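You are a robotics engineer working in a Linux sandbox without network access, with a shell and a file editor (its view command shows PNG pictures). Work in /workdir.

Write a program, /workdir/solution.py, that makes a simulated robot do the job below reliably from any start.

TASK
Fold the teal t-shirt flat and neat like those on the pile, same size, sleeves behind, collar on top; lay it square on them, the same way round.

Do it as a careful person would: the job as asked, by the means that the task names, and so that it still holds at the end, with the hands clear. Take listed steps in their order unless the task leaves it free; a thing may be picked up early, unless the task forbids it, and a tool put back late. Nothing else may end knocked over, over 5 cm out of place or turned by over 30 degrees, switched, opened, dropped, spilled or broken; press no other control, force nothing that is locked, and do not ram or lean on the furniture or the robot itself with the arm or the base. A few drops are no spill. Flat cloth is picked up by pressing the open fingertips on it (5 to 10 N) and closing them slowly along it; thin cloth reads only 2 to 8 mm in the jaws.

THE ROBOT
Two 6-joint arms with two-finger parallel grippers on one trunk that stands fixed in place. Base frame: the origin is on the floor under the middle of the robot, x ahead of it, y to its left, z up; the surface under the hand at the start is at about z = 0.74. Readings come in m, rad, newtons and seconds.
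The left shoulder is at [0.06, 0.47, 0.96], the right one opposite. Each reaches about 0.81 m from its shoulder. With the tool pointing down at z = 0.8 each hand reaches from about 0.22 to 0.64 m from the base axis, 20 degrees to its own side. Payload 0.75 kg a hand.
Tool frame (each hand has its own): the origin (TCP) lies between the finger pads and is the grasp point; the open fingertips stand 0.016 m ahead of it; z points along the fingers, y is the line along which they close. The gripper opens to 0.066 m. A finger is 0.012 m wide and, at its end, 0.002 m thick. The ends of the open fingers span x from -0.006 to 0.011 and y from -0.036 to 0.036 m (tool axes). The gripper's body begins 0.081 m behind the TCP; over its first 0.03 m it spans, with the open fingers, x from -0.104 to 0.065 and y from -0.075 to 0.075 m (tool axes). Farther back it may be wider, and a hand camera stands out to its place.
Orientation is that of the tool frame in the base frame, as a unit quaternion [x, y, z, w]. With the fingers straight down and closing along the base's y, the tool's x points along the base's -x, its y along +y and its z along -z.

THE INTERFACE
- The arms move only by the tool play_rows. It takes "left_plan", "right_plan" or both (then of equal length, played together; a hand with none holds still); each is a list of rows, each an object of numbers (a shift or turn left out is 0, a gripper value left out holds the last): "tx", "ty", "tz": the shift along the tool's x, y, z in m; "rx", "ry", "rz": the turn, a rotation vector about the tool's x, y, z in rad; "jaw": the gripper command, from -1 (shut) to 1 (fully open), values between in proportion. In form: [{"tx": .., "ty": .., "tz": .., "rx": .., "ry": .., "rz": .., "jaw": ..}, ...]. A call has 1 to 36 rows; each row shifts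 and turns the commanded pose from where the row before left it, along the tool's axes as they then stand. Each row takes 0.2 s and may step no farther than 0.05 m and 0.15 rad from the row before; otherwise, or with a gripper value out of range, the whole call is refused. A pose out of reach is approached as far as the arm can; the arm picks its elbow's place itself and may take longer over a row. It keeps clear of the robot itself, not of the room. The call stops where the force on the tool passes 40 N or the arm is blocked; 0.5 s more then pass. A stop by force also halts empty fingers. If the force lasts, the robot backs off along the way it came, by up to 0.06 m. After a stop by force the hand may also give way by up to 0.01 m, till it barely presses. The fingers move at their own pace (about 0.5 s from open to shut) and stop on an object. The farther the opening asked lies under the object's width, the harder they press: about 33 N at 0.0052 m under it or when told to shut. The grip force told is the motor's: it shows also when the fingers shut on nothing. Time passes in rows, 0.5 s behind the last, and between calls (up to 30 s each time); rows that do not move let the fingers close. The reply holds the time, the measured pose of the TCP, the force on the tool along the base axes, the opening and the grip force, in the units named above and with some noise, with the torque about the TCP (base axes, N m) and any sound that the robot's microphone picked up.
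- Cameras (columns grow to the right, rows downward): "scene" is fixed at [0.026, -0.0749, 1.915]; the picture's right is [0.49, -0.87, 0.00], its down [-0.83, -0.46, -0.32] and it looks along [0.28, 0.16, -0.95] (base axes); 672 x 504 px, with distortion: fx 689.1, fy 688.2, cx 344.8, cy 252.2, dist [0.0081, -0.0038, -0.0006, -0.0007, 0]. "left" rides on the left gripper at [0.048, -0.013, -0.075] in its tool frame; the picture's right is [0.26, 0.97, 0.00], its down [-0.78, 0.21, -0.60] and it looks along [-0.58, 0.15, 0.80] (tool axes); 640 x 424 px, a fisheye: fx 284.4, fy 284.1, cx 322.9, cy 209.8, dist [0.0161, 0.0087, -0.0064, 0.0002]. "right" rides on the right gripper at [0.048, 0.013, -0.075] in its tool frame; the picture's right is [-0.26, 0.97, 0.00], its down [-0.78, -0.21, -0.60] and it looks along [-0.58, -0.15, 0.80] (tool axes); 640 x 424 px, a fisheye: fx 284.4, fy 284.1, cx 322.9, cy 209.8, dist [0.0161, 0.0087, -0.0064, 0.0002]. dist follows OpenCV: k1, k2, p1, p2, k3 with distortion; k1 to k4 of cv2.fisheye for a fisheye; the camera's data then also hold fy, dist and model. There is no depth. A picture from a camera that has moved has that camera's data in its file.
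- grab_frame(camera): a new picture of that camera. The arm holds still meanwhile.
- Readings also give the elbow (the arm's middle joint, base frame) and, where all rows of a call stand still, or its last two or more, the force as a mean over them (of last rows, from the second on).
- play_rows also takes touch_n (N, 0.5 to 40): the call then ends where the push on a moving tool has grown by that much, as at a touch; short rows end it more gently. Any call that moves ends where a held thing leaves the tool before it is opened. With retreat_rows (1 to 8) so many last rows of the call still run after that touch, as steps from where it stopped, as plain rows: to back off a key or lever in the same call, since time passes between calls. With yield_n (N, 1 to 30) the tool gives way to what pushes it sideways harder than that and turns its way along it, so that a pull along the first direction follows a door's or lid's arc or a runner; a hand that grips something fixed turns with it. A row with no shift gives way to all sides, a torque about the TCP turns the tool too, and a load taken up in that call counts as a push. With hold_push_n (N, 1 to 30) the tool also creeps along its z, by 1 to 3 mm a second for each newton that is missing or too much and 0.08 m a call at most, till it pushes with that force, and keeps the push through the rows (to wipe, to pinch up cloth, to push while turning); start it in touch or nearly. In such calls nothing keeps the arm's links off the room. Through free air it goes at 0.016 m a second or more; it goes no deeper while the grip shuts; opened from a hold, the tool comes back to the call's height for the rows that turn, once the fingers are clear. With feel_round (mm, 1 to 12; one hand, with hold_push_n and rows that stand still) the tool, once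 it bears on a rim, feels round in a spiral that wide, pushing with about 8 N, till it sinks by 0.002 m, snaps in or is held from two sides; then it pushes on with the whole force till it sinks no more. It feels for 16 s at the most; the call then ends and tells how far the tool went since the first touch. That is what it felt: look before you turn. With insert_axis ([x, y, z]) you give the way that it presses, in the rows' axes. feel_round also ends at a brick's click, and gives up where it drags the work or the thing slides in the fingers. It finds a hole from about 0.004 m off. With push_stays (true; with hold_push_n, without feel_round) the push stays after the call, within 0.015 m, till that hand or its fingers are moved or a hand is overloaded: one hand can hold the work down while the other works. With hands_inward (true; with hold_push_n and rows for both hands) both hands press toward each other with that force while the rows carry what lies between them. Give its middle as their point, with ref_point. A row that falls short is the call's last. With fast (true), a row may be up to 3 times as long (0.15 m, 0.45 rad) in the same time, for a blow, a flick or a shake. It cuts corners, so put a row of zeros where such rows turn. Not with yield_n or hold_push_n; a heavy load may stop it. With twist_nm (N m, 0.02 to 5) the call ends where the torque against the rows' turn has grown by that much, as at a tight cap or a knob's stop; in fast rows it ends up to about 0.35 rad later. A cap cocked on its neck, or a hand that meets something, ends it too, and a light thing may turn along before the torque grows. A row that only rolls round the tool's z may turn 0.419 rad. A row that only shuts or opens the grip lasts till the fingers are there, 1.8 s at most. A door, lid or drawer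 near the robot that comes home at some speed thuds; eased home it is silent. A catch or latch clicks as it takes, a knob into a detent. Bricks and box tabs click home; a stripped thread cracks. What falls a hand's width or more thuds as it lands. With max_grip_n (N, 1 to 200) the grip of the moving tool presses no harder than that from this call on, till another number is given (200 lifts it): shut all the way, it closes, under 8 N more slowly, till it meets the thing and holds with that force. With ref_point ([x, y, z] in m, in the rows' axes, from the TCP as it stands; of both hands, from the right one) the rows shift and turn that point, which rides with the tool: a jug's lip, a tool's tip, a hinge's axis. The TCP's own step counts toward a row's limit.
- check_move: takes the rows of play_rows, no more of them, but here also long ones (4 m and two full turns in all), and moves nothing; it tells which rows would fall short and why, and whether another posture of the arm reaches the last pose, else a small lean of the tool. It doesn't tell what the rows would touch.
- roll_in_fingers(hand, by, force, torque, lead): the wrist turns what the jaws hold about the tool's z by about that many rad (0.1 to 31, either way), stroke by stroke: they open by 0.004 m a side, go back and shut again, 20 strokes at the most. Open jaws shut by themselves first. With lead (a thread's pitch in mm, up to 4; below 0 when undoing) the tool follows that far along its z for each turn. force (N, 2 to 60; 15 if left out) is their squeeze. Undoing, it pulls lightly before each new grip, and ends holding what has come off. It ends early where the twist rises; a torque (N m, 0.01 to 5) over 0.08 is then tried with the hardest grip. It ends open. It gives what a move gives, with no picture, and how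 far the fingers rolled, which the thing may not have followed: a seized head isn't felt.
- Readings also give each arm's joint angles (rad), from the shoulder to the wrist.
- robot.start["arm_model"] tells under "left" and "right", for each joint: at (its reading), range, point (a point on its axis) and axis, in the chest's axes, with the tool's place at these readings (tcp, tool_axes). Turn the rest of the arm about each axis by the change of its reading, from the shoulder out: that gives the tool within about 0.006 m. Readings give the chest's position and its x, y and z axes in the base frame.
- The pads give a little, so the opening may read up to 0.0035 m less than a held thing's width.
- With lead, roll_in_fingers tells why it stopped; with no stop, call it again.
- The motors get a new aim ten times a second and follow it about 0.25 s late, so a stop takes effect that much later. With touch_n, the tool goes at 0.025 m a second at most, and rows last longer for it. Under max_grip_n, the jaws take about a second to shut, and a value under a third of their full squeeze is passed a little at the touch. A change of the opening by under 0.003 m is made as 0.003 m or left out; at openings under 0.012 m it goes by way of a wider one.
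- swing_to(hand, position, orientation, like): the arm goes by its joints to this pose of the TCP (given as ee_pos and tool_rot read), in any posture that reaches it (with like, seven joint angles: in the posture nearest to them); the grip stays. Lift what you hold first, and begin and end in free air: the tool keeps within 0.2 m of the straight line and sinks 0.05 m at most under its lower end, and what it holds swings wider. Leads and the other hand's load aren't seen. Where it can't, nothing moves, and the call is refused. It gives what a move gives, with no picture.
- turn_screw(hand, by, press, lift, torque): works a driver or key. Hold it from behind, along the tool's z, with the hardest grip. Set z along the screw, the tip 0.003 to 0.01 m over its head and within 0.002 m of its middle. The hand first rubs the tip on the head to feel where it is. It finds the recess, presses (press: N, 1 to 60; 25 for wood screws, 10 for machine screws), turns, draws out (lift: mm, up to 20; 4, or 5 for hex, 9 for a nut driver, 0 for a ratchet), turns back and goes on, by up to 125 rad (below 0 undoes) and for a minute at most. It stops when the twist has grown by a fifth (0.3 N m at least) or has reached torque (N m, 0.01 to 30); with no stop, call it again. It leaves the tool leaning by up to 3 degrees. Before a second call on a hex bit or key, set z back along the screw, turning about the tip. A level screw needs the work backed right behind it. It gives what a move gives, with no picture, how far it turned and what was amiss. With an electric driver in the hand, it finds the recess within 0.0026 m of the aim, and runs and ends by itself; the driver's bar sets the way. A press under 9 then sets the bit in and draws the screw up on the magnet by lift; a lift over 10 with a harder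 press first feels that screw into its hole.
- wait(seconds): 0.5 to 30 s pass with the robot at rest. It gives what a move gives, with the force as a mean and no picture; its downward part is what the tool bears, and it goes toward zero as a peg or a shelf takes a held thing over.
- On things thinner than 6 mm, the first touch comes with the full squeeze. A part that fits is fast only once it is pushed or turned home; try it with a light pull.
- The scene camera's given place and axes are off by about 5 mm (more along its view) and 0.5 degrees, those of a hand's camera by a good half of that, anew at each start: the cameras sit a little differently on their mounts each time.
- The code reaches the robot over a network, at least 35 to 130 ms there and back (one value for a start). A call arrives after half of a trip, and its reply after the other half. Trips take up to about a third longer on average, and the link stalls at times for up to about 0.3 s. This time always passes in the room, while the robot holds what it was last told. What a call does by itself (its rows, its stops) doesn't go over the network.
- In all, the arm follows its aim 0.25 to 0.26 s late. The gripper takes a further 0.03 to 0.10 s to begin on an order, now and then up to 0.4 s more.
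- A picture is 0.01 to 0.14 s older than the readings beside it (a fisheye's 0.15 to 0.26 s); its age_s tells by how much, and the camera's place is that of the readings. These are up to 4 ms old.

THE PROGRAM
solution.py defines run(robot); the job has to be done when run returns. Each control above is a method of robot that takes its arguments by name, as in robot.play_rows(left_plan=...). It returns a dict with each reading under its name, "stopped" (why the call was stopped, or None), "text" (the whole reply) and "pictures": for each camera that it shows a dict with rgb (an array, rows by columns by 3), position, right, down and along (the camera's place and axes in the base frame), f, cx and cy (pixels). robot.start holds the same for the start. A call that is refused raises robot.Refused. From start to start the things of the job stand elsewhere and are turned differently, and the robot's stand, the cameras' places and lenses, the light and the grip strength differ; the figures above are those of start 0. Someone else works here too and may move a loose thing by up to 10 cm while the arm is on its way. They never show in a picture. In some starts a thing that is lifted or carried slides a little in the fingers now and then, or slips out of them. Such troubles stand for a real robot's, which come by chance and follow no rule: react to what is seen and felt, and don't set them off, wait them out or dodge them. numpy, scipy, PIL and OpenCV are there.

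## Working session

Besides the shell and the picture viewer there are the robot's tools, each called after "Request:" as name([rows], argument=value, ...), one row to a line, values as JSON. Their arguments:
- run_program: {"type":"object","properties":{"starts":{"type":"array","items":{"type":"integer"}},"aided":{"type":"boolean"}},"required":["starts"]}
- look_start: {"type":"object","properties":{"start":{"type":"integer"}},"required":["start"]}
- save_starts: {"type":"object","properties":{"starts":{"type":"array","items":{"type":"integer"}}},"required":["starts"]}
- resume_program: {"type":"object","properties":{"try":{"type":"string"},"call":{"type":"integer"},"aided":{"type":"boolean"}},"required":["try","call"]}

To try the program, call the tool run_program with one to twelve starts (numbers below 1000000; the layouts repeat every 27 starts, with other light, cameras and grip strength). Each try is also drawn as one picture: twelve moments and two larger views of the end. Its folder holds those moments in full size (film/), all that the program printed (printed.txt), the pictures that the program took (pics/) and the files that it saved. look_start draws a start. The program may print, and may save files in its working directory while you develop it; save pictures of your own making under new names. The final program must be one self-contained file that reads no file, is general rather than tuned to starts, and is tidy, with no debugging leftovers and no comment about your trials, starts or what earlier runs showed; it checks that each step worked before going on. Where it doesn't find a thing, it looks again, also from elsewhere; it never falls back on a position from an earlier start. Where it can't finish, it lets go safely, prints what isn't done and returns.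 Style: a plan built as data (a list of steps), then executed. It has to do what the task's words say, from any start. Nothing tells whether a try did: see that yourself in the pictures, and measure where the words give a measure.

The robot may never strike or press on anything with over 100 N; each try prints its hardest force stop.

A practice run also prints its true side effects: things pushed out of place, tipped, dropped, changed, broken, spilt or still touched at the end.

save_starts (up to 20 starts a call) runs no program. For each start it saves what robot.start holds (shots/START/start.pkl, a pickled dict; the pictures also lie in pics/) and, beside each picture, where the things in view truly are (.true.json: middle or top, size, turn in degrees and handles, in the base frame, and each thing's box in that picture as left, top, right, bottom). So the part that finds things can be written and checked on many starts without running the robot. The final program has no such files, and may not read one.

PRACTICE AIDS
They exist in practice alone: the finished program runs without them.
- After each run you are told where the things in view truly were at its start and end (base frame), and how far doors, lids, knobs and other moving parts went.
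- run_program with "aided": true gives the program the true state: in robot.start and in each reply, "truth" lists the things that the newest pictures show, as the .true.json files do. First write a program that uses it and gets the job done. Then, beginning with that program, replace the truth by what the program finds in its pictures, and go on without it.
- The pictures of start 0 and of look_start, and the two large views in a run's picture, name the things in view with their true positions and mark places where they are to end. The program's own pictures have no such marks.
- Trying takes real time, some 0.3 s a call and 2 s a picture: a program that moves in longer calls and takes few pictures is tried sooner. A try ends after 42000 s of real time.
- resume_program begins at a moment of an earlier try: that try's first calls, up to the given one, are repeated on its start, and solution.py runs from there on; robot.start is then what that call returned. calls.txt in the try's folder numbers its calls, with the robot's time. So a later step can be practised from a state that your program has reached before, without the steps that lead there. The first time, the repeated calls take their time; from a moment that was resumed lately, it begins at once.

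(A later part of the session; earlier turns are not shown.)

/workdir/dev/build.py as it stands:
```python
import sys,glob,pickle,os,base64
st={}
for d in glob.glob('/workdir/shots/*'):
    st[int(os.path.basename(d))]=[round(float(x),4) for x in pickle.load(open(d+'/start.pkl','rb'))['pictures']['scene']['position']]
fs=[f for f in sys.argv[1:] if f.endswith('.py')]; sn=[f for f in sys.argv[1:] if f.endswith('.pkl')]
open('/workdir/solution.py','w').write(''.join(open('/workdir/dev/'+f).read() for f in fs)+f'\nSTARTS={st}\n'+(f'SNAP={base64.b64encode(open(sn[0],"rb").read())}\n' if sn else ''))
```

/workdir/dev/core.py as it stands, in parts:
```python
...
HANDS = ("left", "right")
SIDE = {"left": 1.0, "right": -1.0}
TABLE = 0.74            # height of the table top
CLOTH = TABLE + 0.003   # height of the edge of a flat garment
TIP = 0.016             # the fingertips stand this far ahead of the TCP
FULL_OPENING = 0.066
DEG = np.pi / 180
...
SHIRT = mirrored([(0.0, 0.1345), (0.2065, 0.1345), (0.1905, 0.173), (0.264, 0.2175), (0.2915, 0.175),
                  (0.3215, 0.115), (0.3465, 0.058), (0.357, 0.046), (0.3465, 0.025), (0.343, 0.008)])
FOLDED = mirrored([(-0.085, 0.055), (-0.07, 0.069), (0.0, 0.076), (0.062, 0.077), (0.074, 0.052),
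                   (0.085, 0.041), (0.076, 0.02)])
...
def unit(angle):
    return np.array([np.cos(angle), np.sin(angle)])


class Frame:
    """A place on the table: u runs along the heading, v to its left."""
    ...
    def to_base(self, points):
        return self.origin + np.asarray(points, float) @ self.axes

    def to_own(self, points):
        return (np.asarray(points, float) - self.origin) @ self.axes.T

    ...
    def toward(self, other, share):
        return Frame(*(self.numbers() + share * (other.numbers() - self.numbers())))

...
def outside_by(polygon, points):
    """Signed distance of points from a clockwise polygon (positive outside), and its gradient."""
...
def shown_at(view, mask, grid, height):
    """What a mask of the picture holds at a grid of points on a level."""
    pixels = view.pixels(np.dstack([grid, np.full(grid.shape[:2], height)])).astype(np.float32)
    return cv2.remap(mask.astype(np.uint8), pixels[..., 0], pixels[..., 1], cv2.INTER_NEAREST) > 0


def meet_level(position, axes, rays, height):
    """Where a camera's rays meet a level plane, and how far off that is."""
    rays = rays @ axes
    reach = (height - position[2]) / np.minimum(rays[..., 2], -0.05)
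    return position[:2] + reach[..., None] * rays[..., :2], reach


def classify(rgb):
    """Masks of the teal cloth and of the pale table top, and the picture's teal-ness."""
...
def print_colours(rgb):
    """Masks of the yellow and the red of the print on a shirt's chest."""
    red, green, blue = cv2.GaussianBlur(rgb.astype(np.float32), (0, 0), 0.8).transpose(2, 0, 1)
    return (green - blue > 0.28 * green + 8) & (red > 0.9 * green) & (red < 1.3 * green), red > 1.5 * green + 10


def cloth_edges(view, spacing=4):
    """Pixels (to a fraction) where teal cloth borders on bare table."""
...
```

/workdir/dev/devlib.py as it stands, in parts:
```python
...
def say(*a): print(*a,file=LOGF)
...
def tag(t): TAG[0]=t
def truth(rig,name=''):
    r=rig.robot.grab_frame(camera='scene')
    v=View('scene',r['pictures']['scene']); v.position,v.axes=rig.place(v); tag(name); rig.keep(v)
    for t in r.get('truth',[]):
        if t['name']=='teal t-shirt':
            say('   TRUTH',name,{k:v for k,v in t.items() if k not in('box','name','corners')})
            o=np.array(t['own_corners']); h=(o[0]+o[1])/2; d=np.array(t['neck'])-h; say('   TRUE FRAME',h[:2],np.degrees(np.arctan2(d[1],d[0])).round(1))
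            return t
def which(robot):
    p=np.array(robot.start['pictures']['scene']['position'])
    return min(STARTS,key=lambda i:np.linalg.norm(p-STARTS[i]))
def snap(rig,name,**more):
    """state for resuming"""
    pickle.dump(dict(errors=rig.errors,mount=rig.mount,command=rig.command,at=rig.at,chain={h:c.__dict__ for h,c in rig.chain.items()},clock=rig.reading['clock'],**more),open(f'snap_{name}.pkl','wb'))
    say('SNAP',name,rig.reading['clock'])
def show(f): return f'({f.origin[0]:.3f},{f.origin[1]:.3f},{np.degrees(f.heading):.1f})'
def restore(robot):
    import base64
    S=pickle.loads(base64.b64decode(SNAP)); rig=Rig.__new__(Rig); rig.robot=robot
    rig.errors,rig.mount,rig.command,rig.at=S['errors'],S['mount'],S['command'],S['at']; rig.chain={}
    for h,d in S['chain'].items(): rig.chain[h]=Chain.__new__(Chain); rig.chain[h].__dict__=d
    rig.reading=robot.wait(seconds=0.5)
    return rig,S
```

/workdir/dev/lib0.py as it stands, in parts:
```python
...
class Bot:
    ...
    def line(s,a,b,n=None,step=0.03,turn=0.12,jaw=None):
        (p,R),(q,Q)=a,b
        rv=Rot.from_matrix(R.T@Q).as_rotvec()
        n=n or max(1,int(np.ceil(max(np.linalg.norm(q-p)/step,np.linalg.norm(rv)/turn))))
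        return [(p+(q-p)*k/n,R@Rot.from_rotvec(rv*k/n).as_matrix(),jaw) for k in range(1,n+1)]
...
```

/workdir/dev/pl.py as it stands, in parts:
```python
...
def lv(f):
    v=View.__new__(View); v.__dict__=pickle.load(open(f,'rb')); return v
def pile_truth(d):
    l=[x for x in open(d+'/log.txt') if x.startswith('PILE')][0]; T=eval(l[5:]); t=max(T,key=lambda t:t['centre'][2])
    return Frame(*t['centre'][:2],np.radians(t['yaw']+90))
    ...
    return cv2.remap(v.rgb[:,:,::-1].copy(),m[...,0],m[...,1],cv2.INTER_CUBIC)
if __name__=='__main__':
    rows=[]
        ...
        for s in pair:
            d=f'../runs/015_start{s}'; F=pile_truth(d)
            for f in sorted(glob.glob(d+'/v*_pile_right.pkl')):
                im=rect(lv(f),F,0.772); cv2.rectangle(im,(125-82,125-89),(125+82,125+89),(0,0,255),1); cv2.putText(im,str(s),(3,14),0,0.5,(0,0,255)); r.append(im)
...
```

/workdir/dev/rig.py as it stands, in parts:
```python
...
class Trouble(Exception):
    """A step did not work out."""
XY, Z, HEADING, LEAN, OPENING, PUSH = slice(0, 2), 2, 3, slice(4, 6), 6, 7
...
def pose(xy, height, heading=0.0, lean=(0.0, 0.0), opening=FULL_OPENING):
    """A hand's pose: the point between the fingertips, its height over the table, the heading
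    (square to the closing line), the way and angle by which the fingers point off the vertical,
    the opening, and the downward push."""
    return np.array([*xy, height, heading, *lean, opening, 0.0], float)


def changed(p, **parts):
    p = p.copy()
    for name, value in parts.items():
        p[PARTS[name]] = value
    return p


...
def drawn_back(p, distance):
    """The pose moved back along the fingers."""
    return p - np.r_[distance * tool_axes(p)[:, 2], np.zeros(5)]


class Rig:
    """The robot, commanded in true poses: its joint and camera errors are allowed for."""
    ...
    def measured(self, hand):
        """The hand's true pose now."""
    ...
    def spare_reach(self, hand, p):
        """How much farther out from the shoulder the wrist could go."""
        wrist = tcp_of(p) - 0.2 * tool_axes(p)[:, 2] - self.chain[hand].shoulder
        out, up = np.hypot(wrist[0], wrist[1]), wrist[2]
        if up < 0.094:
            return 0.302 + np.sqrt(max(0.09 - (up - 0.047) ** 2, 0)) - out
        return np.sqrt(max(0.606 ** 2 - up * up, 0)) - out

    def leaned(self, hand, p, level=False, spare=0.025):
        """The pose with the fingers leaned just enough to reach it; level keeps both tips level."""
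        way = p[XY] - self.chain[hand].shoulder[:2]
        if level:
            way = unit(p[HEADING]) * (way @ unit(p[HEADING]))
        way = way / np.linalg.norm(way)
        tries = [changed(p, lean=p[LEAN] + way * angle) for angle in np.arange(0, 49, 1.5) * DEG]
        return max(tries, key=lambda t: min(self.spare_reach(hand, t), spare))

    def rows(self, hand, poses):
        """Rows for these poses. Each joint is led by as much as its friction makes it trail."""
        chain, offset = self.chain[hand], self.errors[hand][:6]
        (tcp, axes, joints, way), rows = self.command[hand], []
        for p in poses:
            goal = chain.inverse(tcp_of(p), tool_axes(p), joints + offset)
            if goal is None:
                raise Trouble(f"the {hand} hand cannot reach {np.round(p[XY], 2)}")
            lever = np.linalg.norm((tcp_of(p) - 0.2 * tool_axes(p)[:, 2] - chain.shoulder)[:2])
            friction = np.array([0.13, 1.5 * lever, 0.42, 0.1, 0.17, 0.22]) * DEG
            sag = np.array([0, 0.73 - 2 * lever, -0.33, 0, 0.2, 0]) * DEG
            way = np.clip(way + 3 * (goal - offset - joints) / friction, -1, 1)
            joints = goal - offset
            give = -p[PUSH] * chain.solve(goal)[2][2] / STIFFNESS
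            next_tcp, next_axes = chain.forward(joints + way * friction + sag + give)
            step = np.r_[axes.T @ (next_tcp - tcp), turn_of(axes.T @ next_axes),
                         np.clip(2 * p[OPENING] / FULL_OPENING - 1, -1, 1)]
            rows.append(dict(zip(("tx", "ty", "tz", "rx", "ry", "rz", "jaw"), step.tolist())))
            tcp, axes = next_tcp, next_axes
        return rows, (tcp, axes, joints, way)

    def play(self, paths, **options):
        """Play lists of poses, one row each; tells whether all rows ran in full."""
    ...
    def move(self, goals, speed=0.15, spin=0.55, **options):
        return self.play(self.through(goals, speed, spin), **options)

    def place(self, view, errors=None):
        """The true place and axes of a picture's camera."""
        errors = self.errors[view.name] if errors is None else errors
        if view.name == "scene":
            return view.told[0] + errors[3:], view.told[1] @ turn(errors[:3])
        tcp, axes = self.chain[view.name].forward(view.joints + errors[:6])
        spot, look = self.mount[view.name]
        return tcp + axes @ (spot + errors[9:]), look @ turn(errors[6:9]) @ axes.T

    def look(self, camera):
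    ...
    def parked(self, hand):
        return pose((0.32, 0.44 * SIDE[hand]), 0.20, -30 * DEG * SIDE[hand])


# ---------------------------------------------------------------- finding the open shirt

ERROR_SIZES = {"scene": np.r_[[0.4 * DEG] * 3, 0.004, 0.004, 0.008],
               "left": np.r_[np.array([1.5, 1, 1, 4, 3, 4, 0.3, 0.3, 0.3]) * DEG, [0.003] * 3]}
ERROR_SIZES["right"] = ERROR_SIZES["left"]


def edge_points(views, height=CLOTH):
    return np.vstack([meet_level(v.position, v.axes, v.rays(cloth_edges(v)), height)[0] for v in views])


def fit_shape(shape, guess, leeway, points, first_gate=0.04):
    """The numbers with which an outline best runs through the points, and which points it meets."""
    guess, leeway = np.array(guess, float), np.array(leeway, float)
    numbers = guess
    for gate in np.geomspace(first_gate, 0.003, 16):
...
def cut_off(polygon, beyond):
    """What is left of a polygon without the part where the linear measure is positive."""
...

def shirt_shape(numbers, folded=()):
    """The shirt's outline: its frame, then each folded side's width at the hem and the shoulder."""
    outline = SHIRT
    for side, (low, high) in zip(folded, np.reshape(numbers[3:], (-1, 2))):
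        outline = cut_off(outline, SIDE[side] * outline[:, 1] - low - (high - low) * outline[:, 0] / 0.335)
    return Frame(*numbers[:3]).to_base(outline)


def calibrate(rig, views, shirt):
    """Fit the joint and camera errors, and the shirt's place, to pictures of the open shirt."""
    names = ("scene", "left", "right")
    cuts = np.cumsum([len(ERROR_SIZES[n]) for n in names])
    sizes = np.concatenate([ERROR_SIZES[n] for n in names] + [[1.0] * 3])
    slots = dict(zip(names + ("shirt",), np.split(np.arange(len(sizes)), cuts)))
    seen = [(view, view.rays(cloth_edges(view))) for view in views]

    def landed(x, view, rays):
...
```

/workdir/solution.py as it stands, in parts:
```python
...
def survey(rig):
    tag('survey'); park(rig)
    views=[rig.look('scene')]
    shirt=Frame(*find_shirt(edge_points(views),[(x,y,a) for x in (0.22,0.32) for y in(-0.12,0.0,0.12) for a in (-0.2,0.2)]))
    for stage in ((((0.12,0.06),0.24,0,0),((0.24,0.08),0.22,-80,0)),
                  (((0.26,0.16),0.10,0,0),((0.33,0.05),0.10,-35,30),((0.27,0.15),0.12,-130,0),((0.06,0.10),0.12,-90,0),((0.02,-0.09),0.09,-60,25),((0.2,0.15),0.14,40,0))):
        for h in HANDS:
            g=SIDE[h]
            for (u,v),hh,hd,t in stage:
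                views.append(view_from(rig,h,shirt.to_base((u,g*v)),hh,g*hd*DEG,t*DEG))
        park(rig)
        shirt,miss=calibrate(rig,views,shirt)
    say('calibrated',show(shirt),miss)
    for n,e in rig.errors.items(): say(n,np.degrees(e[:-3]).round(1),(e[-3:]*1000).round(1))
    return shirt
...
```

```bash
cd /workdir/dev; python3 - <<'E'
s=open('rig.py').read()
old=s[s.index("    def leaned("):s.index("    def rows(")]
new='''    def leaned(self, hand, p, along=None, spare=0.02):
        """The pose with the fingers leaned just enough to reach it, if need be only along one line."""
        way = p[XY] - self.chain[hand].shoulder[:2]
        if along is not None:
            way = unit(along) * (way @ unit(along))
        way = way / np.linalg.norm(way)
        tries = [changed(p, lean=p[LEAN] + way * angle) for angle in np.arange(0, 49, 1.5) * DEG]
        return max(tries, key=lambda t: min(self.spare_reach(hand, t), spare))

'''
s=s.replace(old,new)
s=s.replace('''    def place(self''','''    def can_reach(self, hand, poses):
        """Whether the arm could go through these poses from where it is."""
        try:
            text = self.robot.check_move(**{hand + "_plan": self.rows(hand, poses)[0]})["text"]
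        except (Trouble, self.robot.Refused) as e:
            say('   check', e)  # DEV
            return False
        say('   check', text[:300])  # DEV
        return "would fall short" not in text

    def place(self''')
s=s.replace('''        return pose((0.32, 0.44 * SIDE[hand]), 0.20, -30 * DEG * SIDE[hand])
''','''        return pose((0.32, 0.44 * SIDE[hand]), 0.20, -30 * DEG * SIDE[hand])

    def park(self):
        self.move({hand: self.parked(hand) for hand in HANDS})

    def view_from(self, hand, target, height, heading, tilt=0.0):
        """A picture of a place from a hand's camera, with the other hand out of the way."""
        back = (height + 0.09) * np.tan(18 * DEG + tilt) - 0.048 - 0.09 * np.sin(tilt)
        xy = np.asarray(target) - unit(heading) * back
        xy[0] = max(xy[0], 0.29 if height < 0.13 else 0.25)
        for _ in range(40):
            p = self.leaned(hand, pose(xy, height, heading, unit(heading) * tilt), spare=0.025)
            if self.spare_reach(hand, p) > 0.024 and np.linalg.norm(p[LEAN]) < max(tilt + 5 * DEG, 20 * DEG):
                break
            xy = xy + (self.chain[hand].shoulder[:2] - xy) * 0.025
        self.move({hand: p, OTHER[hand]: self.parked(OTHER[hand])})
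        return self.look(hand)
''')
s=s.replace("# ---------------------------------------------------------------- finding the open shirt","# ---------------------------------------------------------------- finding things")
old=s[s.index("def shirt_shape("):s.index("def calibrate(")]
new='''# A shirt is told by: its frame, each side's width at the hem and at the shoulder, and where it begins.
WIDTHS, BEGIN = {"left": slice(3, 5), "right": slice(5, 7)}, 7
UNFOLDED = np.array([0.3, 0.3, 0.3, 0.3, -0.01])


def shirt_shape(numbers):
    outline = cut_off(SHIRT, numbers[BEGIN] - SHIRT[:, 0])
    for side in HANDS:
        low, high = numbers[WIDTHS[side]]
        outline = cut_off(outline, SIDE[side] * outline[:, 1] - low - (high - low) * outline[:, 0] / 0.335)
    return Frame(*numbers[:3]).to_base(outline)


def fit_shirt(guesses, points, first_gate=0.04):
    """The best of the fits from these guesses, and which points it meets."""
    return max((fit_shape(shirt_shape, g, np.r_[0.1, 0.1, 0.3, np.where(g[3:] == UNFOLDED, 1e-9, 0.01)],
                          points, first_gate) for g in guesses), key=lambda fit: fit[1].sum())


def other_cloth(views, shirt):
    """The middle of the largest patch of teal on the table that is not the shirt, or None."""
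    grid = Frame(0.5, 0, 0).grid(0.35, 0.75, 0.01)
    seen = np.zeros(grid.shape[:2], np.float32)
    for view in views:
        at = np.argwhere(shown_at(view, classify(view.rgb)[0], grid, PILE_EDGE))
        spots = grid[tuple(at.T)]
        below = spots + (spots - view.position[:2]) * (PILE_EDGE - CLOTH) / (view.position[2] - PILE_EDGE)
        seen[tuple(at[outside_by(shirt_shape(shirt), below)[0] > 0.02].T)] += 1
    share = cv2.GaussianBlur(np.sqrt(seen), (0, 0), 5)
    return grid[np.unravel_index(share.argmax(), share.shape)] if share.max() > 0.25 else None


def fit_folded(views, near, top):
    """The frame of a folded shirt that lies print up around a place, or None."""
    grid = Frame(*near, 0).grid(0.17, 0.17, 0.002)
    yellow, red = (grid[np.any([shown_at(v, print_colours(v.rgb)[k], grid, top) for v in views], 0)] for k in (0, 1))
    if len(yellow) < 100 or len(red) < 30:
        return None
    yellow, red = np.median(yellow, 0), np.median(red, 0)
    heading = np.arctan2(*(yellow - red)[::-1]) - 33 * DEG
    guess = np.r_[Frame(*yellow, heading).to_base((0.038, -0.013)), heading]
    points = edge_points(views, top - 0.01)
    numbers, met = fit_shape(lambda n: Frame(*n).to_base(FOLDED), guess, (0.01, 0.01, 0.1),
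                             points[np.linalg.norm(points - guess[:2], axis=1) < 0.14], 0.02)
    return Frame(*numbers) if met.sum() > 15 else None


'''
s=s.replace(old,new)
open('rig.py','w').write(s)
s=open('core.py').read()
s=s.replace('''SIDE = {"left": 1.0, "right": -1.0}
''','''SIDE = {"left": 1.0, "right": -1.0}
OTHER = {"left": "right", "right": "left"}
''').replace('''TIP = 0.016''','''PILE_HEIGHT = 0.04
PILE_EDGE = TABLE + PILE_HEIGHT - 0.01   # height at which the pile's outline is seen
TIP = 0.016''')
open('core.py','w').write(s)
E
cat > job.py <<'E'


# ---------------------------------------------------------------- the job

HALF_WIDTH = 0.083      # from the shirt's middle line to the fold of a side
HEM_X = 0.305           # the hem lies here while the sides are folded
CUFF_GRIP, CORNER_GRIP = (0.2605, 0.195), (0.021, 0.1135)
# Looks at the open shirt that calibrate the arms: place on the shirt, height, heading, tilt.
SURVEY = ([((0.12, 0.06), 0.24, 0, 0), ((0.24, 0.08), 0.22, -80, 0)],
          [((0.26, 0.16), 0.10, 0, 0), ((0.33, 0.05), 0.10, -35, 30), ((0.27, 0.15), 0.12, -130, 0),
           ((0.06, 0.10), 0.12, -90, 0), ((0.02, -0.09), 0.09, -60, 25), ((0.2, 0.15), 0.14, 40, 0)])


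class Job:
    """What is known of the shirt and the pile, and the steps that work on them."""

    def __init__(self, robot):
        self.rig = Rig(robot)
        self.shirt = None       # its numbers, as shirt_shape takes them
        self.pile = None        # frame of the pile's top shirt
        self.carrier = None     # the hand on the pile's side
        self.views = []         # the pictures in which the shirt was last measured

    @property
    def frame(self):
        return Frame(*self.shirt[:3])

    # ---- seeing

    def off_pile(self, points):
        return outside_by(self.pile.to_base(FOLDED), points)[0]

    def shirt_edges(self, views, height=CLOTH):
        """Points on the table where these pictures show an edge of cloth that is not the pile's."""
        found = []
        for view in views:
            rays = view.rays(cloth_edges(view))
            points, high = (meet_level(view.position, view.axes, rays, z)[0] for z in (height, PILE_EDGE))
            found.append(points[(np.minimum(self.off_pile(points), self.off_pile(high)) > 0.015)
                                & (np.linalg.norm(points - self.frame.to_base((0.18, 0)), axis=1) < 0.42)])
        return np.vstack(found)

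    def measure(self, expected):
        """Look at the shirt from both sides and from above, and fit the shape it is expected to have."""
        tag('look')  # DEV
        self.shirt = np.array(expected, float)
        frame, middle = self.frame, max(0.2, (expected[BEGIN] + 0.35) / 2)
        self.views = [self.rig.view_from(h, frame.to_base((middle, SIDE[h] * 0.07)), 0.22,
                                         frame.heading - SIDE[h] * 80 * DEG) for h in HANDS]
        self.rig.park()
        self.views.append(self.rig.look("scene"))
        points = self.shirt_edges(self.views, CLOTH + 0.008 * (expected[BEGIN] > 0))
        shifts = [(0, 0), (0.07, 0), (-0.07, 0), (0, 0.07), (0, -0.07)]
        self.shirt, met = fit_shirt([expected + np.r_[s, np.zeros(6)] for s in shifts], points)
        say('found', show(self.frame), (self.shirt[3:] * 1000).round(0), met.sum(), len(points))  # DEV
        if met.sum() < 50:
            raise Trouble("the shirt does not have the shape it should have")

    def find_pile(self, near):
        for heading in (70, -70, 0):
            self.pile_views = [self.rig.view_from(self.carrier, near, 0.22, a * DEG) for a in (0, heading)]
            pile = fit_folded(self.pile_views, near, TABLE + PILE_HEIGHT)
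            if pile is not None:
                self.pile = pile
                say('pile', show(pile))  # DEV
                return
        raise Trouble("the pile was not found")

    def survey(self):
        rig = self.rig
        tag('survey')  # DEV
        rig.park()
        guesses = [np.r_[x, y, a, UNFOLDED] for x in (0.22, 0.32) for y in (-0.12, 0, 0.12) for a in (-0.2, 0.2)]
        views = [rig.look("scene")]
        shirt, met = fit_shirt(guesses, edge_points(views))
        if met.sum() < 60:
            views += [rig.view_from(h, (0.42, SIDE[h] * 0.1), 0.24, 0.0) for h in HANDS]
            shirt, met = fit_shirt(guesses, edge_points(views))
        if met.sum() < 60:
            raise Trouble("the open shirt was not found")
        frame = Frame(*shirt[:3])
        for stage in SURVEY:
            for hand in HANDS:
                views += [rig.view_from(hand, frame.to_base((u, SIDE[hand] * v)), height,
                                        SIDE[hand] * heading * DEG, tilt * DEG)
                          for (u, v), height, heading, tilt in stage]
            rig.park()
            frame, miss = calibrate(rig, views, frame)
        self.shirt, around = np.r_[frame.numbers(), UNFOLDED], [rig.look(c) for c in ("scene", *HANDS)]
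        moved = fit_shirt([self.shirt], edge_points(around[:1]))[0] - self.shirt
        say('calibrated', show(frame), miss, moved[:3])  # DEV
        if miss > 0.0015 or np.linalg.norm(moved[:2]) > 0.005:
            raise Trouble("the pictures of the shirt do not agree")
        self.views, near = views, other_cloth(around, self.shirt)
        if near is None:
            around += [rig.view_from(h, (0.55, SIDE[h] * 0.45), 0.24, 0.0) for h in HANDS]
            near = other_cloth(around, self.shirt)
        if near is None:
            raise Trouble("the pile was not found")
        self.carrier = "left" if near[1] > 0 else "right"
        tag('pile')  # DEV
        self.find_pile(near)
        rig.park()

    # ---- touching

    def go(self, goals, speed=0.15):
        if not self.rig.move(goals, speed):
            raise Trouble("a move was cut short")

    def hover(self, goals):
        """Bring the hands over their goals and see that the shirt still lies where it was measured."""
        tag('over')  # DEV
        self.go({h: changed(drawn_back(p, 0.085), opening=FULL_OPENING) for h, p in goals.items()})
        close = [self.rig.look(h) for h in goals]
        points = self.shirt_edges(close, CLOTH + 0.008 * (self.shirt[BEGIN] > 0))
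        near = np.min([np.linalg.norm(points - p[XY], axis=1) for p in goals.values()], 0) < 0.15
        off = np.abs(outside_by(shirt_shape(self.shirt), points[near])[0])
        say('hover', near.sum(), np.percentile(off, [50, 75, 90]) if near.sum() else '')  # DEV
        if near.sum() < 20 or np.median(off) > 0.008:
            raise Trouble("the shirt is not where it was")
        return points

    def press(self, goals, force):
        rig = self.rig
        self.go({h: drawn_back(p, 0.018 + 3 * p[Z]) for h, p in goals.items()})
        tag('down')  # DEV
        self.go({h: [p, changed(p, push=force)] for h, p in goals.items()}, 0.03)
        self.go({h: changed(rig.at[h], height=min(rig.at[h][Z], rig.measured(h)[Z])) for h in goals}, 0.03)

    def pinch(self, grips, force=6.0, thickness=0.002, tilt=0.0, roll=3 * DEG):
        """Take edges of the shirt: one fingertip presses on it and the other slides in from the table.
        Each grip is: the place on the shirt, the way out over the edge, the hand's heading, its opening."""
        rig, frame = self.rig, self.frame

        def hand_pose(hand, inner):
            _, out, heading, opening = grips[hand]
            out, heading = unit(frame.heading + out), frame.heading + heading
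            p = pose(inner + out * opening / 2, thickness, heading, unit(heading) * tilt - out * roll, opening)
            return rig.leaned(hand, p, heading, 0.015)

        inner = {h: frame.to_base(grip[0]) for h, grip in grips.items()}
        points = self.hover({h: hand_pose(h, inner[h]) for h in grips})
        for hand, spot in inner.items():
            outline = shirt_shape(self.shirt) - spot
            shift = fit_shape(lambda n: Frame(*(spot + n[:2]), n[2]).to_base(outline), np.zeros(3),
                              (0.003, 0.003, 0.03), points[np.linalg.norm(points - spot, axis=1) < 0.06], 0.015)[0]
            inner[hand] = spot + shift[:2]
            say('aim', hand, (frame.axes @ shift[:2] * 1000).round(1))  # DEV
        self.press({h: hand_pose(h, inner[h]) for h in grips}, force)
        peek(self, 'down', grips)  # DEV
        tag('close')  # DEV
        paths = {}
        for hand, (_, out, _, opening) in grips.items():
            wide = rig.at[hand]
            shut = changed(wide, xy=inner[hand] + unit(frame.heading + out) * 0.002, opening=0,
                           height=wide[Z] - np.sin(roll) * opening / 2)
            paths[hand] = [wide + (shut - wide) * f for f in np.linspace(0, 1 - 0.013 / opening, 5)[1:]] + [shut] * 3
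        rig.play(paths)
        peek(self, 'close', grips)  # DEV
        self.check_grips(grips)
        return inner

    def check_grips(self, hands):
        for hand in hands:
            if self.rig.width(hand) < 0.0006:
                raise Trouble(f"the {hand} hand has no cloth")

    def release(self, ways, opening):
        """Open the hands and stroke the edges that they held down flat, each by its own shift."""
        rig, paths = self.rig, {}
        tag('open')  # DEV
        for hand, way in ways.items():
            held = rig.at[hand]
            opened = changed(held, xy=held[XY] + way / np.linalg.norm(way) * 0.01, opening=opening)
            stroked = changed(opened, xy=opened[XY] + way, height=held[Z] + 0.004)
            paths[hand] = [rig.leaned(hand, p, spare=0.01) for p in (opened, opened, stroked)]
        rig.move(paths, 0.05)
        self.withdraw(ways)

    def withdraw(self, hands):
        tag('up')  # DEV
        paths = {}
        for hand in hands:
            p = changed(self.rig.at[hand], push=0)
            paths[hand] = [self.rig.leaned(hand, drawn_back(changed(p, height=p[Z] + up), back), spare=0.01)
                           for back, up in ((0.03, 0.01), (0.1, 0.02))]
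        self.rig.move(paths)

    def let_go(self):
        """Put down whatever the hands hold, and take them away."""
        rig = self.rig
        low = [h for h in HANDS if rig.at[h][OPENING] < 0.01 or rig.at[h][Z] < 0.08]
        if low:
            rig.move({h: changed(rig.at[h], push=0, height=min(rig.at[h][Z], self.floor(rig.at[h][XY], 0.02, 0.1)))
                      for h in low}, 0.08)
            rig.move({h: changed(rig.at[h], opening=max(0.03, rig.at[h][OPENING])) for h in low})
            self.withdraw(low)
        rig.park()

    def floor(self, xy, height, margin):
        """A height for the fingertips, raised where the pile is within the margin."""
        near = np.clip(1 - (self.off_pile(xy)[0] - margin) / 0.03, 0, 1) if self.pile else 1.0
        return max(height, near * (PILE_HEIGHT + 0.018))

    # ---- the steps

    def slide(self):
        """Press on the open shirt with both hands and slide it to where its sides can be taken."""
        rig, away = self.rig, -SIDE[self.carrier]
        for _ in range(3):
            frame = self.frame
            offsets = np.arange(max(0.0, min(away * frame.origin[1], 0.09)), 0.16, 0.005)
            clear = [y for y in offsets if outside_by(Frame(HEM_X, away * y, 0).to_base(SHIRT),
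                                                      self.pile.to_base(FOLDED))[0].min() > 0.025
                     and self.off_pile(Frame(HEM_X, away * y, 0).to_base(SHIRT)).min() > 0.025]
            goal = Frame(HEM_X, away * (clear or [0.16])[0], 0)
            if np.all(np.abs(goal.numbers() - frame.numbers()) < (0.014, 0.012, 4 * DEG)):
                return

            def on_shirt(hand, share, lean=0.0):
                now = frame.toward(goal, share)
                heading = now.heading - SIDE[hand] * 35 * DEG
                return pose(now.to_base((0.2, SIDE[hand] * (0.095 + 0.003 * share))), 0.002,
                            heading, unit(heading) * lean)

            lean = {h: max(np.linalg.norm(rig.leaned(h, p, p[HEADING], 0.025)[LEAN])
                           for p in (on_shirt(h, f) for f in (0, 0.5, 1))) for h in HANDS}
            goals = {h: on_shirt(h, 0, lean[h]) for h in HANDS}
            self.hover(goals)
            self.press(goals, 6.0)
            tag('slide')  # DEV
            self.go({h: [changed(on_shirt(h, f, lean[h]), height=rig.at[h][Z], push=6.0)
                         for f in (0.25, 0.5, 0.75, 1)] for h in HANDS}, 0.07)
            self.withdraw(HANDS)
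            self.measure(np.r_[goal.numbers(), UNFOLDED])
        raise Trouble("the shirt does not slide into place")

    def fold_side(self, next_to_pile):
        """Take a cuff and the hem's corner, and fold that side over the shirt's back."""
        rig = self.rig
        side = self.carrier if next_to_pile else OTHER[self.carrier]
        sign, cuff, corner = SIDE[side], side, OTHER[side]
        spots = {cuff: np.multiply(CUFF_GRIP, (1, sign)), corner: np.multiply(CORNER_GRIP, (1, sign))}
        headings = {cuff: -sign * 2 * DEG, corner: sign * 45 * DEG}
        openings = {cuff: 0.034, corner: 0.042}
        frame, goal = self.frame, Frame(HEM_X, sign * 0.035, 0)
        self.pinch({h: (spots[h], headings[h] + sign * np.pi / 2, headings[h], openings[h]) for h in HANDS})

        def carried(hand, p):
            margin = 0.04 if hand == cuff else 0.012
            return rig.leaned(hand, changed(p, height=self.floor(p[XY], p[Z], margin)), spare=0.015)

        tag('drag')  # DEV
        self.go({h: [carried(h, changed(rig.at[h], xy=now.to_base(spots[h]), height=0.014, push=0,
                                        heading=now.heading + headings[h]))
                     for now in (frame.toward(goal, f) for f in np.linspace(0, 1, 7))] for h in HANDS}, 0.08)
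        self.check_grips(HANDS)
        guess = np.r_[goal.numbers(), self.shirt[3:]]
        points = self.shirt_edges([rig.look(c) for c in ("scene", *HANDS)])
        points = points[sign * goal.to_own(points)[:, 1] < 0.04]
        dragged, met = fit_shape(lambda n: shirt_shape(np.r_[n, guess[3:]]), guess[:3], (0.01, 0.01, 0.05), points, 0.02)
        now = Frame(*dragged)
        say('dragged', show(now), met.sum(), len(points))  # DEV

        paths = {h: [] for h in HANDS}
        for hand in HANDS:
            start, length = rig.at[hand], abs(spots[hand][1]) - HALF_WIDTH
            for share in np.arange(1, 13) / 12:
                angle = np.pi * share
                p = changed(start, height=0.8 * length * np.sin(angle) + 0.012, lean=start[LEAN] * (1 - share),
                            xy=now.to_base((spots[hand][0], sign * (HALF_WIDTH + length * np.cos(angle) + 0.005 * share))))
                if hand == corner:
                    p[HEADING] -= sign * 70 * DEG * share
                    p[LEAN] += unit(now.heading + sign * 70 * DEG) * 35 * DEG * share
                paths[hand].append(carried(hand, p) if share < 0.5 else rig.leaned(hand, p, spare=0.015))
        tag('arc')  # DEV
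        self.go(paths, 0.12)
        self.check_grips(HANDS)
        self.release({cuff: -sign * now.axes[1] * 0.03, corner: -sign * now.axes[1] * 0.016}, 0.022)
        expected = np.r_[dragged, self.shirt[3:]]
        expected[WIDTHS[side]] = HALF_WIDTH
        self.measure(expected)

    def fold_in_half(self):
        """Take the hem with both hands and lay it on the shoulders."""
        rig, inset, top = self.rig, 0.02, 0.16
        spots = {h: (inset, SIDE[h] * (self.shirt[WIDTHS[h]][0] - 0.026)) for h in HANDS}
        self.pinch({h: (spots[h], np.pi, -SIDE[h] * np.pi / 2, 0.036) for h in HANDS}, 7.0, 0.003, 33 * DEG)
        tag('lift')  # DEV
        self.go({h: [changed(rig.at[h], push=0, height=0.015),
                     changed(rig.at[h], push=0, xy=(0.29, spots[h][1]), height=top, heading=-SIDE[h] * np.pi / 2)]
                 for h in HANDS}, 0.1)
        self.check_grips(HANDS)
        points = self.shirt_edges([rig.look(c) for c in ("scene", *HANDS)])
        points = points[(points[:, 0] > 0.42) & (np.abs(points[:, 1]) < 0.14)]
        lifted, met = fit_shape(lambda n: shirt_shape(np.r_[n, self.shirt[3:]]), (0.19, 0.3 * self.shirt[1], 0),
                                (0.05, 0.03, 0.03), points)
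        now = Frame(*lifted)
        say('lifted', show(now), met.sum(), len(points))  # DEV
        widening = {h: np.diff(self.shirt[WIDTHS[h]])[0] for h in HANDS}
        paths = {}
        for hand in HANDS:
            start = rig.at[hand]
            end = now.to_base((0.338 - inset, spots[hand][1] + (widening["left"] - widening["right"]) / 2))
            paths[hand] = [rig.leaned(hand, changed(start, xy=start[XY] + (end - start[XY]) * np.sin(angle),
                                                    height=0.025 + (top - 0.025) * np.cos(angle) ** 1.3,
                                                    heading=now.heading - SIDE[hand] * np.pi / 2), spare=0.015)
                           for angle in np.linspace(0, 89.9, 9)[1:] * DEG]
        tag('lay')  # DEV
        self.go(paths, 0.12)
        self.check_grips(HANDS)
        self.release({h: now.axes[0] * 0.025 for h in HANDS}, 0.026)
        self.measure(np.r_[lifted, self.shirt[3:BEGIN], 0.18])

    def lay_on_pile(self, inset=0.025, roll=6, peel=0.05, most_lean=35, wipe=0.02, beyond=0.0, low=0.012):
        """Take the folded shirt by its fold, turn it over in the air and lay it on the pile."""
        rig, hand = self.rig, self.carrier
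        tag('pile')  # DEV
        self.find_pile(self.pile.origin)
        frame, pile, fold = self.frame, self.pile, self.shirt[BEGIN]
        width = {h: np.interp(fold, (0, 0.335), self.shirt[WIDTHS[h]]) for h in HANDS}
        spot, length = (fold + inset, (width["left"] - width["right"]) / 2), 0.352 - fold
        hanging, high = length - inset, 0.225
        turn_at = np.array([0.40, SIDE[hand] * 0.12])

        def laying(heading, lean):
            def at(u, height, share):
                p = pose(pile.to_base((u, 0)), height, heading, pile.axes[0] * lean * share, 0)
                return rig.leaned(hand, p, pile.heading)
            far, end = length / 2 + beyond - 0.008, inset - length / 2
            return [at(far, high, 0)] + [
                at(far + (end - far) * np.sin(a), PILE_HEIGHT + low + (hanging - 0.005) * np.cos(a) ** 1.2, a / (np.pi / 2))
                for a in np.linspace(0, 89.9, 9) * DEG]

        def carrying(grip, lean):
            first, last = frame.heading + grip, pile.heading - grip
            steps = [pose(frame.to_base((spot[0] + peel, spot[1])), 0.12, first, opening=0),
                     pose(turn_at, high, first, opening=0), pose(turn_at, high, last, opening=0)]
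            steps[0] = rig.leaned(hand, steps[0], frame.heading, 0.015)
            return steps + laying(last, lean)

        def feasible(grip, lean):
            path = carrying(grip, lean)
            after = changed(path[-1], xy=path[-1][XY] - pile.axes[0] * (wipe + 0.015))
            return rig.can_reach(hand, [path[1], (path[1] + path[2]) / 2] + path[2:] + [after])

        rig.move({hand: pose(turn_at, high, 0.0)})
        ways = [(g * np.pi / 2, lean * DEG) for lean in range(most_lean, -1, -7) for g in (SIDE[hand], -SIDE[hand])]
        grip, lean = next((way for way in ways if feasible(*way)), (None, None))
        say('way', grip, lean)  # DEV
        if grip is None:
            raise Trouble("the pile is out of reach")
        inner = self.pinch({hand: (spot, np.pi, grip, inset + 0.02)}, 8.0, 0.004, roll=roll * DEG)[hand]
        path = carrying(grip, lean)
        watch(self, 0)  # DEV
        tag('lift')  # DEV
        self.go({hand: [changed(rig.at[hand], push=0, height=0.02)] + path[:2]}, 0.1)
        peek(self, 'hang', HANDS)  # DEV
        self.check_grips([hand])
        tag('turn')  # DEV
        self.go({hand: path[2:4]}, 0.1)
        watch(self, 1)  # DEV
        peek(self, 'hang', HANDS)  # DEV
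        self.check_grips([hand])
        tag('lay')  # DEV
        self.go({hand: path[4:8]}, 0.08)
        peek(self, 'lay', HANDS)  # DEV
        self.go({hand: path[8:]}, 0.08)
        peek(self, 'lay', HANDS)  # DEV
        self.release({hand: -pile.axes[0] * wipe}, 0.026)
        peek(self, 'laid', ['left'])  # DEV
        tag('end')  # DEV
        views = [rig.view_from(hand, pile.origin, 0.24, pile.heading + a * DEG) for a in (0, -70, 70)]
        laid = fit_folded(views, pile.origin, TABLE + PILE_HEIGHT + 0.025)
        say('laid', laid and (pile.to_own(laid.origin), np.degrees(laid.heading - pile.heading)))  # DEV
        rig.park()
E
cat >> devlib.py <<'E'
PEEK={'hang','lay','laid'}
def peek(job,name,cams):
    if name in PEEK:
        t=TAG[0]; tag(name)
        for c in cams: job.rig.look(c)
        tag(t)
def watch(job,k):
    rig=job.rig; t=TAG[0]; tag('watch')
    if k==0: rig.move({'left':pose((0.42,0.27),0.10,-90*DEG,unit(-90*DEG)*45*DEG)})
    else: rig.move({'left':rig.leaned('left',pose((0.36,max(-0.1,job.pile.origin[1]+0.3)),0.12,-80*DEG,unit(-70*DEG)*50*DEG))})
    tag(t)
def save(job,name):
    snap(job.rig,name,shirt=job.shirt,pile=job.pile.numbers(),carrier=job.carrier)
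def load_job(robot):
    job=Job.__new__(Job); job.rig,S=restore(robot); job.shirt=S['shirt']; job.pile=Frame(*S['pile']); job.carrier=S['carrier']; job.views=[]
    return job
def execute(job,plan):
    import traceback
    for name,step,kw in plan:
        for attempt in range(3):
            say('=====',name,attempt,kw)
            try:
                step(job,**kw); break
            except (Trouble,job.rig.robot.Refused) as e:
                say('TROUBLE',e); print('TROUBLE',name,e); job.let_go()
                if job.pile is not None:
                    try: job.measure(job.shirt)
                    except Trouble as e: say('TROUBLE',e); return
            except Exception:
                say(traceback.format_exc()); raise
        else: return
        truth(job.rig,name); save(job,name)
E
cat > e11.py <<'E'

def run(robot):
    st=which(robot); job=Job(robot)
    kw={0:dict(),1:dict(inset=0.04),3:dict(inset=0.015),14:dict(inset=0.04,roll=12),18:dict(),26:dict(inset=0.035,peel=0.0),9:dict(inset=0.035),21:dict(peel=0.0)}[st]
    execute(job,[('survey',Job.survey,{}),('slide',Job.slide,{}),('flap1',Job.fold_side,dict(next_to_pile=True)),('flap2',Job.fold_side,dict(next_to_pile=False)),('half',Job.fold_in_half,{}),('onpile',Job.lay_on_pile,kw)])
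E
python3 build.py core.py rig.py devlib.py job.py e11.py; python3 -m py_compile ../solution.py && python3 - <<'E'
import pickle,glob
exec(open('/workdir/dev/pl.py').read().split("if __name__")[0])
for s in (2,9,19):
    d=f'../runs/015_start{s}'; T=pile_truth(d); V=[lv(f) for f in sorted(glob.glob(d+'/v*_far_*.pkl'))]
    g=[np.r_[x, y, a, UNFOLDED] for x in (0.22, 0.32) for y in (-0.12, 0, 0.12) for a in (-0.2, 0.2)]
    import time; t=time.time(); n,met=fit_shirt(g,edge_points(V[2:])); print(n,met.sum(),time.time()-t); c=other_cloth(V,n)
    V=[lv(f) for f in sorted(glob.glob(d+'/v*_pile_right.pkl'))]
    print(c,T.numbers(),fit_folded(V[:2],c,0.78).numbers())
E
```

```text
[ 0.283  0.042  0.255  0.3    0.3    0.3    0.3   -0.01 ] 247 0.9776313304901123
[ 0.54 -0.31] [ 0.537 -0.288 -0.367] [ 0.532 -0.291 -0.344]
[ 0.314  0.136  0.07   0.3    0.3    0.3    0.3   -0.01 ] 181 0.7128322124481201
[ 0.61 -0.24] [ 0.585 -0.268  0.489] [ 0.601 -0.266  0.523]
[ 0.248  0.081 -0.019  0.3    0.3    0.3    0.3   -0.01 ] 209 0.7338743209838867
[ 0.35 -0.27] [ 0.351 -0.272  0.07 ] [ 0.358 -0.271  0.108]
```

```bash
cd /workdir/dev; sed -i 's/np.where(g\[3:\] == UNFOLDED, 1e-9, 0.01)/np.where(np.isclose(g[3:], UNFOLDED), 1e-9, 0.01)/' rig.py; python3 build.py core.py rig.py devlib.py job.py e11.py
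```

```text
(no output)
```

Request:
run_program(starts=[0,1,3,9,14,18,21,26], aided=true)

```text
start 0: the program ran to its end; ended at 317 s after 220 calls; force stops 0; side effects: none; picture: runs/016_start0/film.png
truly, at the start (base frame, m): teal t-shirt middle [0.407, 0.119, 0.742], its own corners (two of the hem, then the upper outer ends) [[0.21, 0.006, 0.742], [0.241, 0.273, 0.745], [0.518, 0.316, 0.743], [0.47, -0.099, 0.743]], the middle of its top edge [0.566, 0.1, 0.742], 100% lying open; folded teal t-shirt middle [0.454, -0.296, 0.77], turned -77.0 degrees; folded teal t-shirt middle [0.454, -0.299, 0.75], turned -79.0 degrees
truly, at the end (base frame, m): teal t-shirt middle [0.453, -0.302, 0.798], its own corners (two of the hem, then the upper outer ends) [[0.501, -0.207, 0.786], [0.531, -0.366, 0.788], [0.468, -0.254, 0.8], [0.48, -0.352, 0.806]], the middle of its top edge [0.533, -0.282, 0.783], 28% lying open; folded teal t-shirt middle [0.454, -0.296, 0.77], turned -77.0 degrees; folded teal t-shirt middle [0.454, -0.299, 0.75], turned -79.0 degrees

start 1: the program ran to its end; ended at 262 s after 189 calls; force stops 0; side effects: none; picture: runs/016_start1/film.png
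truly, at the start (base frame, m): teal t-shirt middle [0.375, 0.033, 0.742], its own corners (two of the hem, then the upper outer ends) [[0.194, -0.104, 0.742], [0.191, 0.165, 0.745], [0.46, 0.243, 0.743], [0.465, -0.175, 0.743]], the middle of its top edge [0.535, 0.035, 0.742], 100% lying open; folded teal t-shirt middle [0.444, -0.388, 0.77], turned -122.0 degrees; folded teal t-shirt middle [0.436, -0.393, 0.75], turned -124.0 degrees
truly, at the end (base frame, m): teal t-shirt middle [0.472, 0.032, 0.747], its own corners (two of the hem, then the upper outer ends) [[0.307, -0.03, 0.754], [0.305, 0.073, 0.759], [0.56, -0.008, 0.756], [0.553, 0.082, 0.749]], the middle of its top edge [0.63, 0.042, 0.742], 55% lying open; folded teal t-shirt middle [0.444, -0.388, 0.77], turned -122.0 degrees; folded teal t-shirt middle [0.436, -0.393, 0.75], turned -124.0 degrees
TROUBLE half the shirt is not where it was
TROUBLE half the shirt is not where it was
TROUBLE half the shirt is not where it was

start 3: the program ran to its end; ended at 323 s after 225 calls; force stops 0; side effects: none; picture: runs/016_start3/film.png
truly, at the start (base frame, m): teal t-shirt middle [0.43, 0.125, 0.742], its own corners (two of the hem, then the upper outer ends) [[0.241, -0.001, 0.742], [0.254, 0.268, 0.745], [0.527, 0.329, 0.743], [0.507, -0.088, 0.743]], the middle of its top edge [0.59, 0.117, 0.742], 100% lying open; folded teal t-shirt middle [0.387, -0.222, 0.77], turned -92.0 degrees; folded teal t-shirt middle [0.384, -0.233, 0.75], turned -95.0 degrees
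truly, at the end (base frame, m): teal t-shirt middle [0.439, 0.011, 0.753], its own corners (two of the hem, then the upper outer ends) [[0.531, -0.001, 0.745], [0.519, 0.053, 0.751], [0.46, -0.03, 0.753], [0.451, 0.06, 0.746]], the middle of its top edge [0.526, 0.016, 0.742], 27% lying open; folded teal t-shirt middle [0.387, -0.222, 0.77], turned -92.0 degrees; folded teal t-shirt middle [0.384, -0.233, 0.75], turned -95.0 degrees
TROUBLE onpile the shirt is not where it was
TROUBLE onpile the shirt is not where it was
TROUBLE onpile the shirt is not where it was

start 9: the program ran to its end; ended at 310 s after 218 calls; force stops 0; side effects: none; picture: runs/016_start9/film.png
truly, at the start (base frame, m): teal t-shirt middle [0.489, 0.145, 0.742], its own corners (two of the hem, then the upper outer ends) [[0.315, 0.0, 0.742], [0.299, 0.269, 0.745], [0.564, 0.359, 0.743], [0.589, -0.058, 0.743]], the middle of its top edge [0.649, 0.155, 0.742], 100% lying open
truly, at the end (base frame, m): teal t-shirt middle [0.57, -0.28, 0.797], its own corners (two of the hem, then the upper outer ends) [[0.596, -0.211, 0.782], [0.647, -0.28, 0.782], [0.555, -0.239, 0.795], [0.608, -0.312, 0.801]], the middle of its top edge [0.649, -0.236, 0.785], 25% lying open; folded teal t-shirt middle [0.581, -0.27, 0.77], turned -63.0 degrees; folded teal t-shirt middle [0.582, -0.275, 0.75], turned -66.0 degrees

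start 14: the program ran to its end; ended at 310 s after 220 calls; force stops 0; side effects: none; picture: runs/016_start14/film.png
truly, at the start (base frame, m): teal t-shirt middle [0.497, 0.073, 0.742], its own corners (two of the hem, then the upper outer ends) [[0.332, -0.082, 0.742], [0.3, 0.185, 0.745], [0.559, 0.292, 0.743], [0.609, -0.124, 0.743]], the middle of its top edge [0.656, 0.093, 0.742], 100% lying open; folded teal t-shirt middle [0.507, -0.236, 0.77], turned -67.0 degrees; folded teal t-shirt middle [0.507, -0.239, 0.75], turned -70.0 degrees
truly, at the end (base frame, m): teal t-shirt middle [0.488, -0.241, 0.796], its own corners (two of the hem, then the upper outer ends) [[0.524, -0.151, 0.746], [0.574, -0.275, 0.787], [0.487, -0.191, 0.791], [0.518, -0.279, 0.796]], the middle of its top edge [0.556, -0.227, 0.782], 28% lying open; folded teal t-shirt middle [0.49, -0.276, 0.75], turned -71.0 degrees; folded teal t-shirt middle [0.502, -0.242, 0.77], turned -68.0 degrees

start 18: the program ran to its end; ended at 332 s after 243 calls; force stops 0; side effects: none; picture: runs/016_start18/film.png
truly, at the start (base frame, m): teal t-shirt middle [0.399, 0.023, 0.742], its own corners (two of the hem, then the upper outer ends) [[0.234, -0.133, 0.742], [0.202, 0.135, 0.745], [0.46, 0.242, 0.743], [0.511, -0.174, 0.743]], the middle of its top edge [0.558, 0.043, 0.742], 100% lying open; folded teal t-shirt middle [0.328, -0.321, 0.77], turned -83.0 degrees; folded teal t-shirt middle [0.328, -0.326, 0.75], turned -86.0 degrees
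truly, at the end (base frame, m): teal t-shirt middle [0.441, 0.012, 0.753], its own corners (two of the hem, then the upper outer ends) [[0.539, -0.031, 0.746], [0.525, 0.056, 0.746], [0.455, -0.034, 0.75], [0.446, 0.053, 0.752]], the middle of its top edge [0.527, 0.014, 0.742], 27% lying open; folded teal t-shirt middle [0.328, -0.321, 0.77], turned -83.0 degrees; folded teal t-shirt middle [0.328, -0.326, 0.75], turned -86.0 degrees
TROUBLE onpile the shirt is not where it was
TROUBLE onpile the shirt is not where it was
TROUBLE onpile the shirt is not where it was

start 21: the program ran to its end; ended at 302 s after 218 calls; force stops 0; side effects: none; picture: runs/016_start21/film.png
truly, at the start (base frame, m): teal t-shirt middle [0.453, 0.015, 0.742], its own corners (two of the hem, then the upper outer ends) [[0.277, -0.128, 0.742], [0.264, 0.141, 0.745], [0.53, 0.228, 0.743], [0.55, -0.19, 0.743]], the middle of its top edge [0.613, 0.023, 0.742], 100% lying open; folded teal t-shirt middle [0.457, -0.418, 0.77], turned -117.0 degrees; folded teal t-shirt middle [0.45, -0.426, 0.75], turned -119.0 degrees
truly, at the end (base frame, m): teal t-shirt middle [0.444, -0.413, 0.797], its own corners (two of the hem, then the upper outer ends) [[0.511, -0.396, 0.782], [0.493, -0.475, 0.785], [0.475, -0.369, 0.796], [0.441, -0.46, 0.803]], the middle of its top edge [0.527, -0.455, 0.783], 26% lying open; folded teal t-shirt middle [0.457, -0.418, 0.77], turned -117.0 degrees; folded teal t-shirt middle [0.45, -0.426, 0.75], turned -119.0 degrees

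start 26: the program ran to its end; ended at 370 s after 267 calls; force stops 0; side effects: none; picture: runs/016_start26/film.png
truly, at the start (base frame, m): teal t-shirt middle [0.376, -0.117, 0.742], its own corners (two of the hem, then the upper outer ends) [[0.208, -0.269, 0.742], [0.181, -0.001, 0.745], [0.442, 0.1, 0.743], [0.484, -0.316, 0.743]], the middle of its top edge [0.536, -0.101, 0.742], 100% lying open; folded teal t-shirt middle [0.34, -0.521, 0.77], turned -100.0 degrees; folded teal t-shirt middle [0.335, -0.536, 0.75], turned -103.0 degrees
truly, at the end (base frame, m): teal t-shirt middle [0.441, 0.01, 0.753], its own corners (two of the hem, then the upper outer ends) [[0.526, -0.013, 0.752], [0.535, 0.051, 0.746], [0.458, -0.032, 0.753], [0.448, 0.051, 0.749]], the middle of its top edge [0.526, 0.016, 0.742], 28% lying open; folded teal t-shirt middle [0.34, -0.521, 0.77], turned -100.0 degrees; folded teal t-shirt middle [0.335, -0.536, 0.75], turned -103.0 degrees
TROUBLE onpile the shirt is not where it was
TROUBLE onpile the shirt is not where it was
TROUBLE onpile the shirt is not where it was
```

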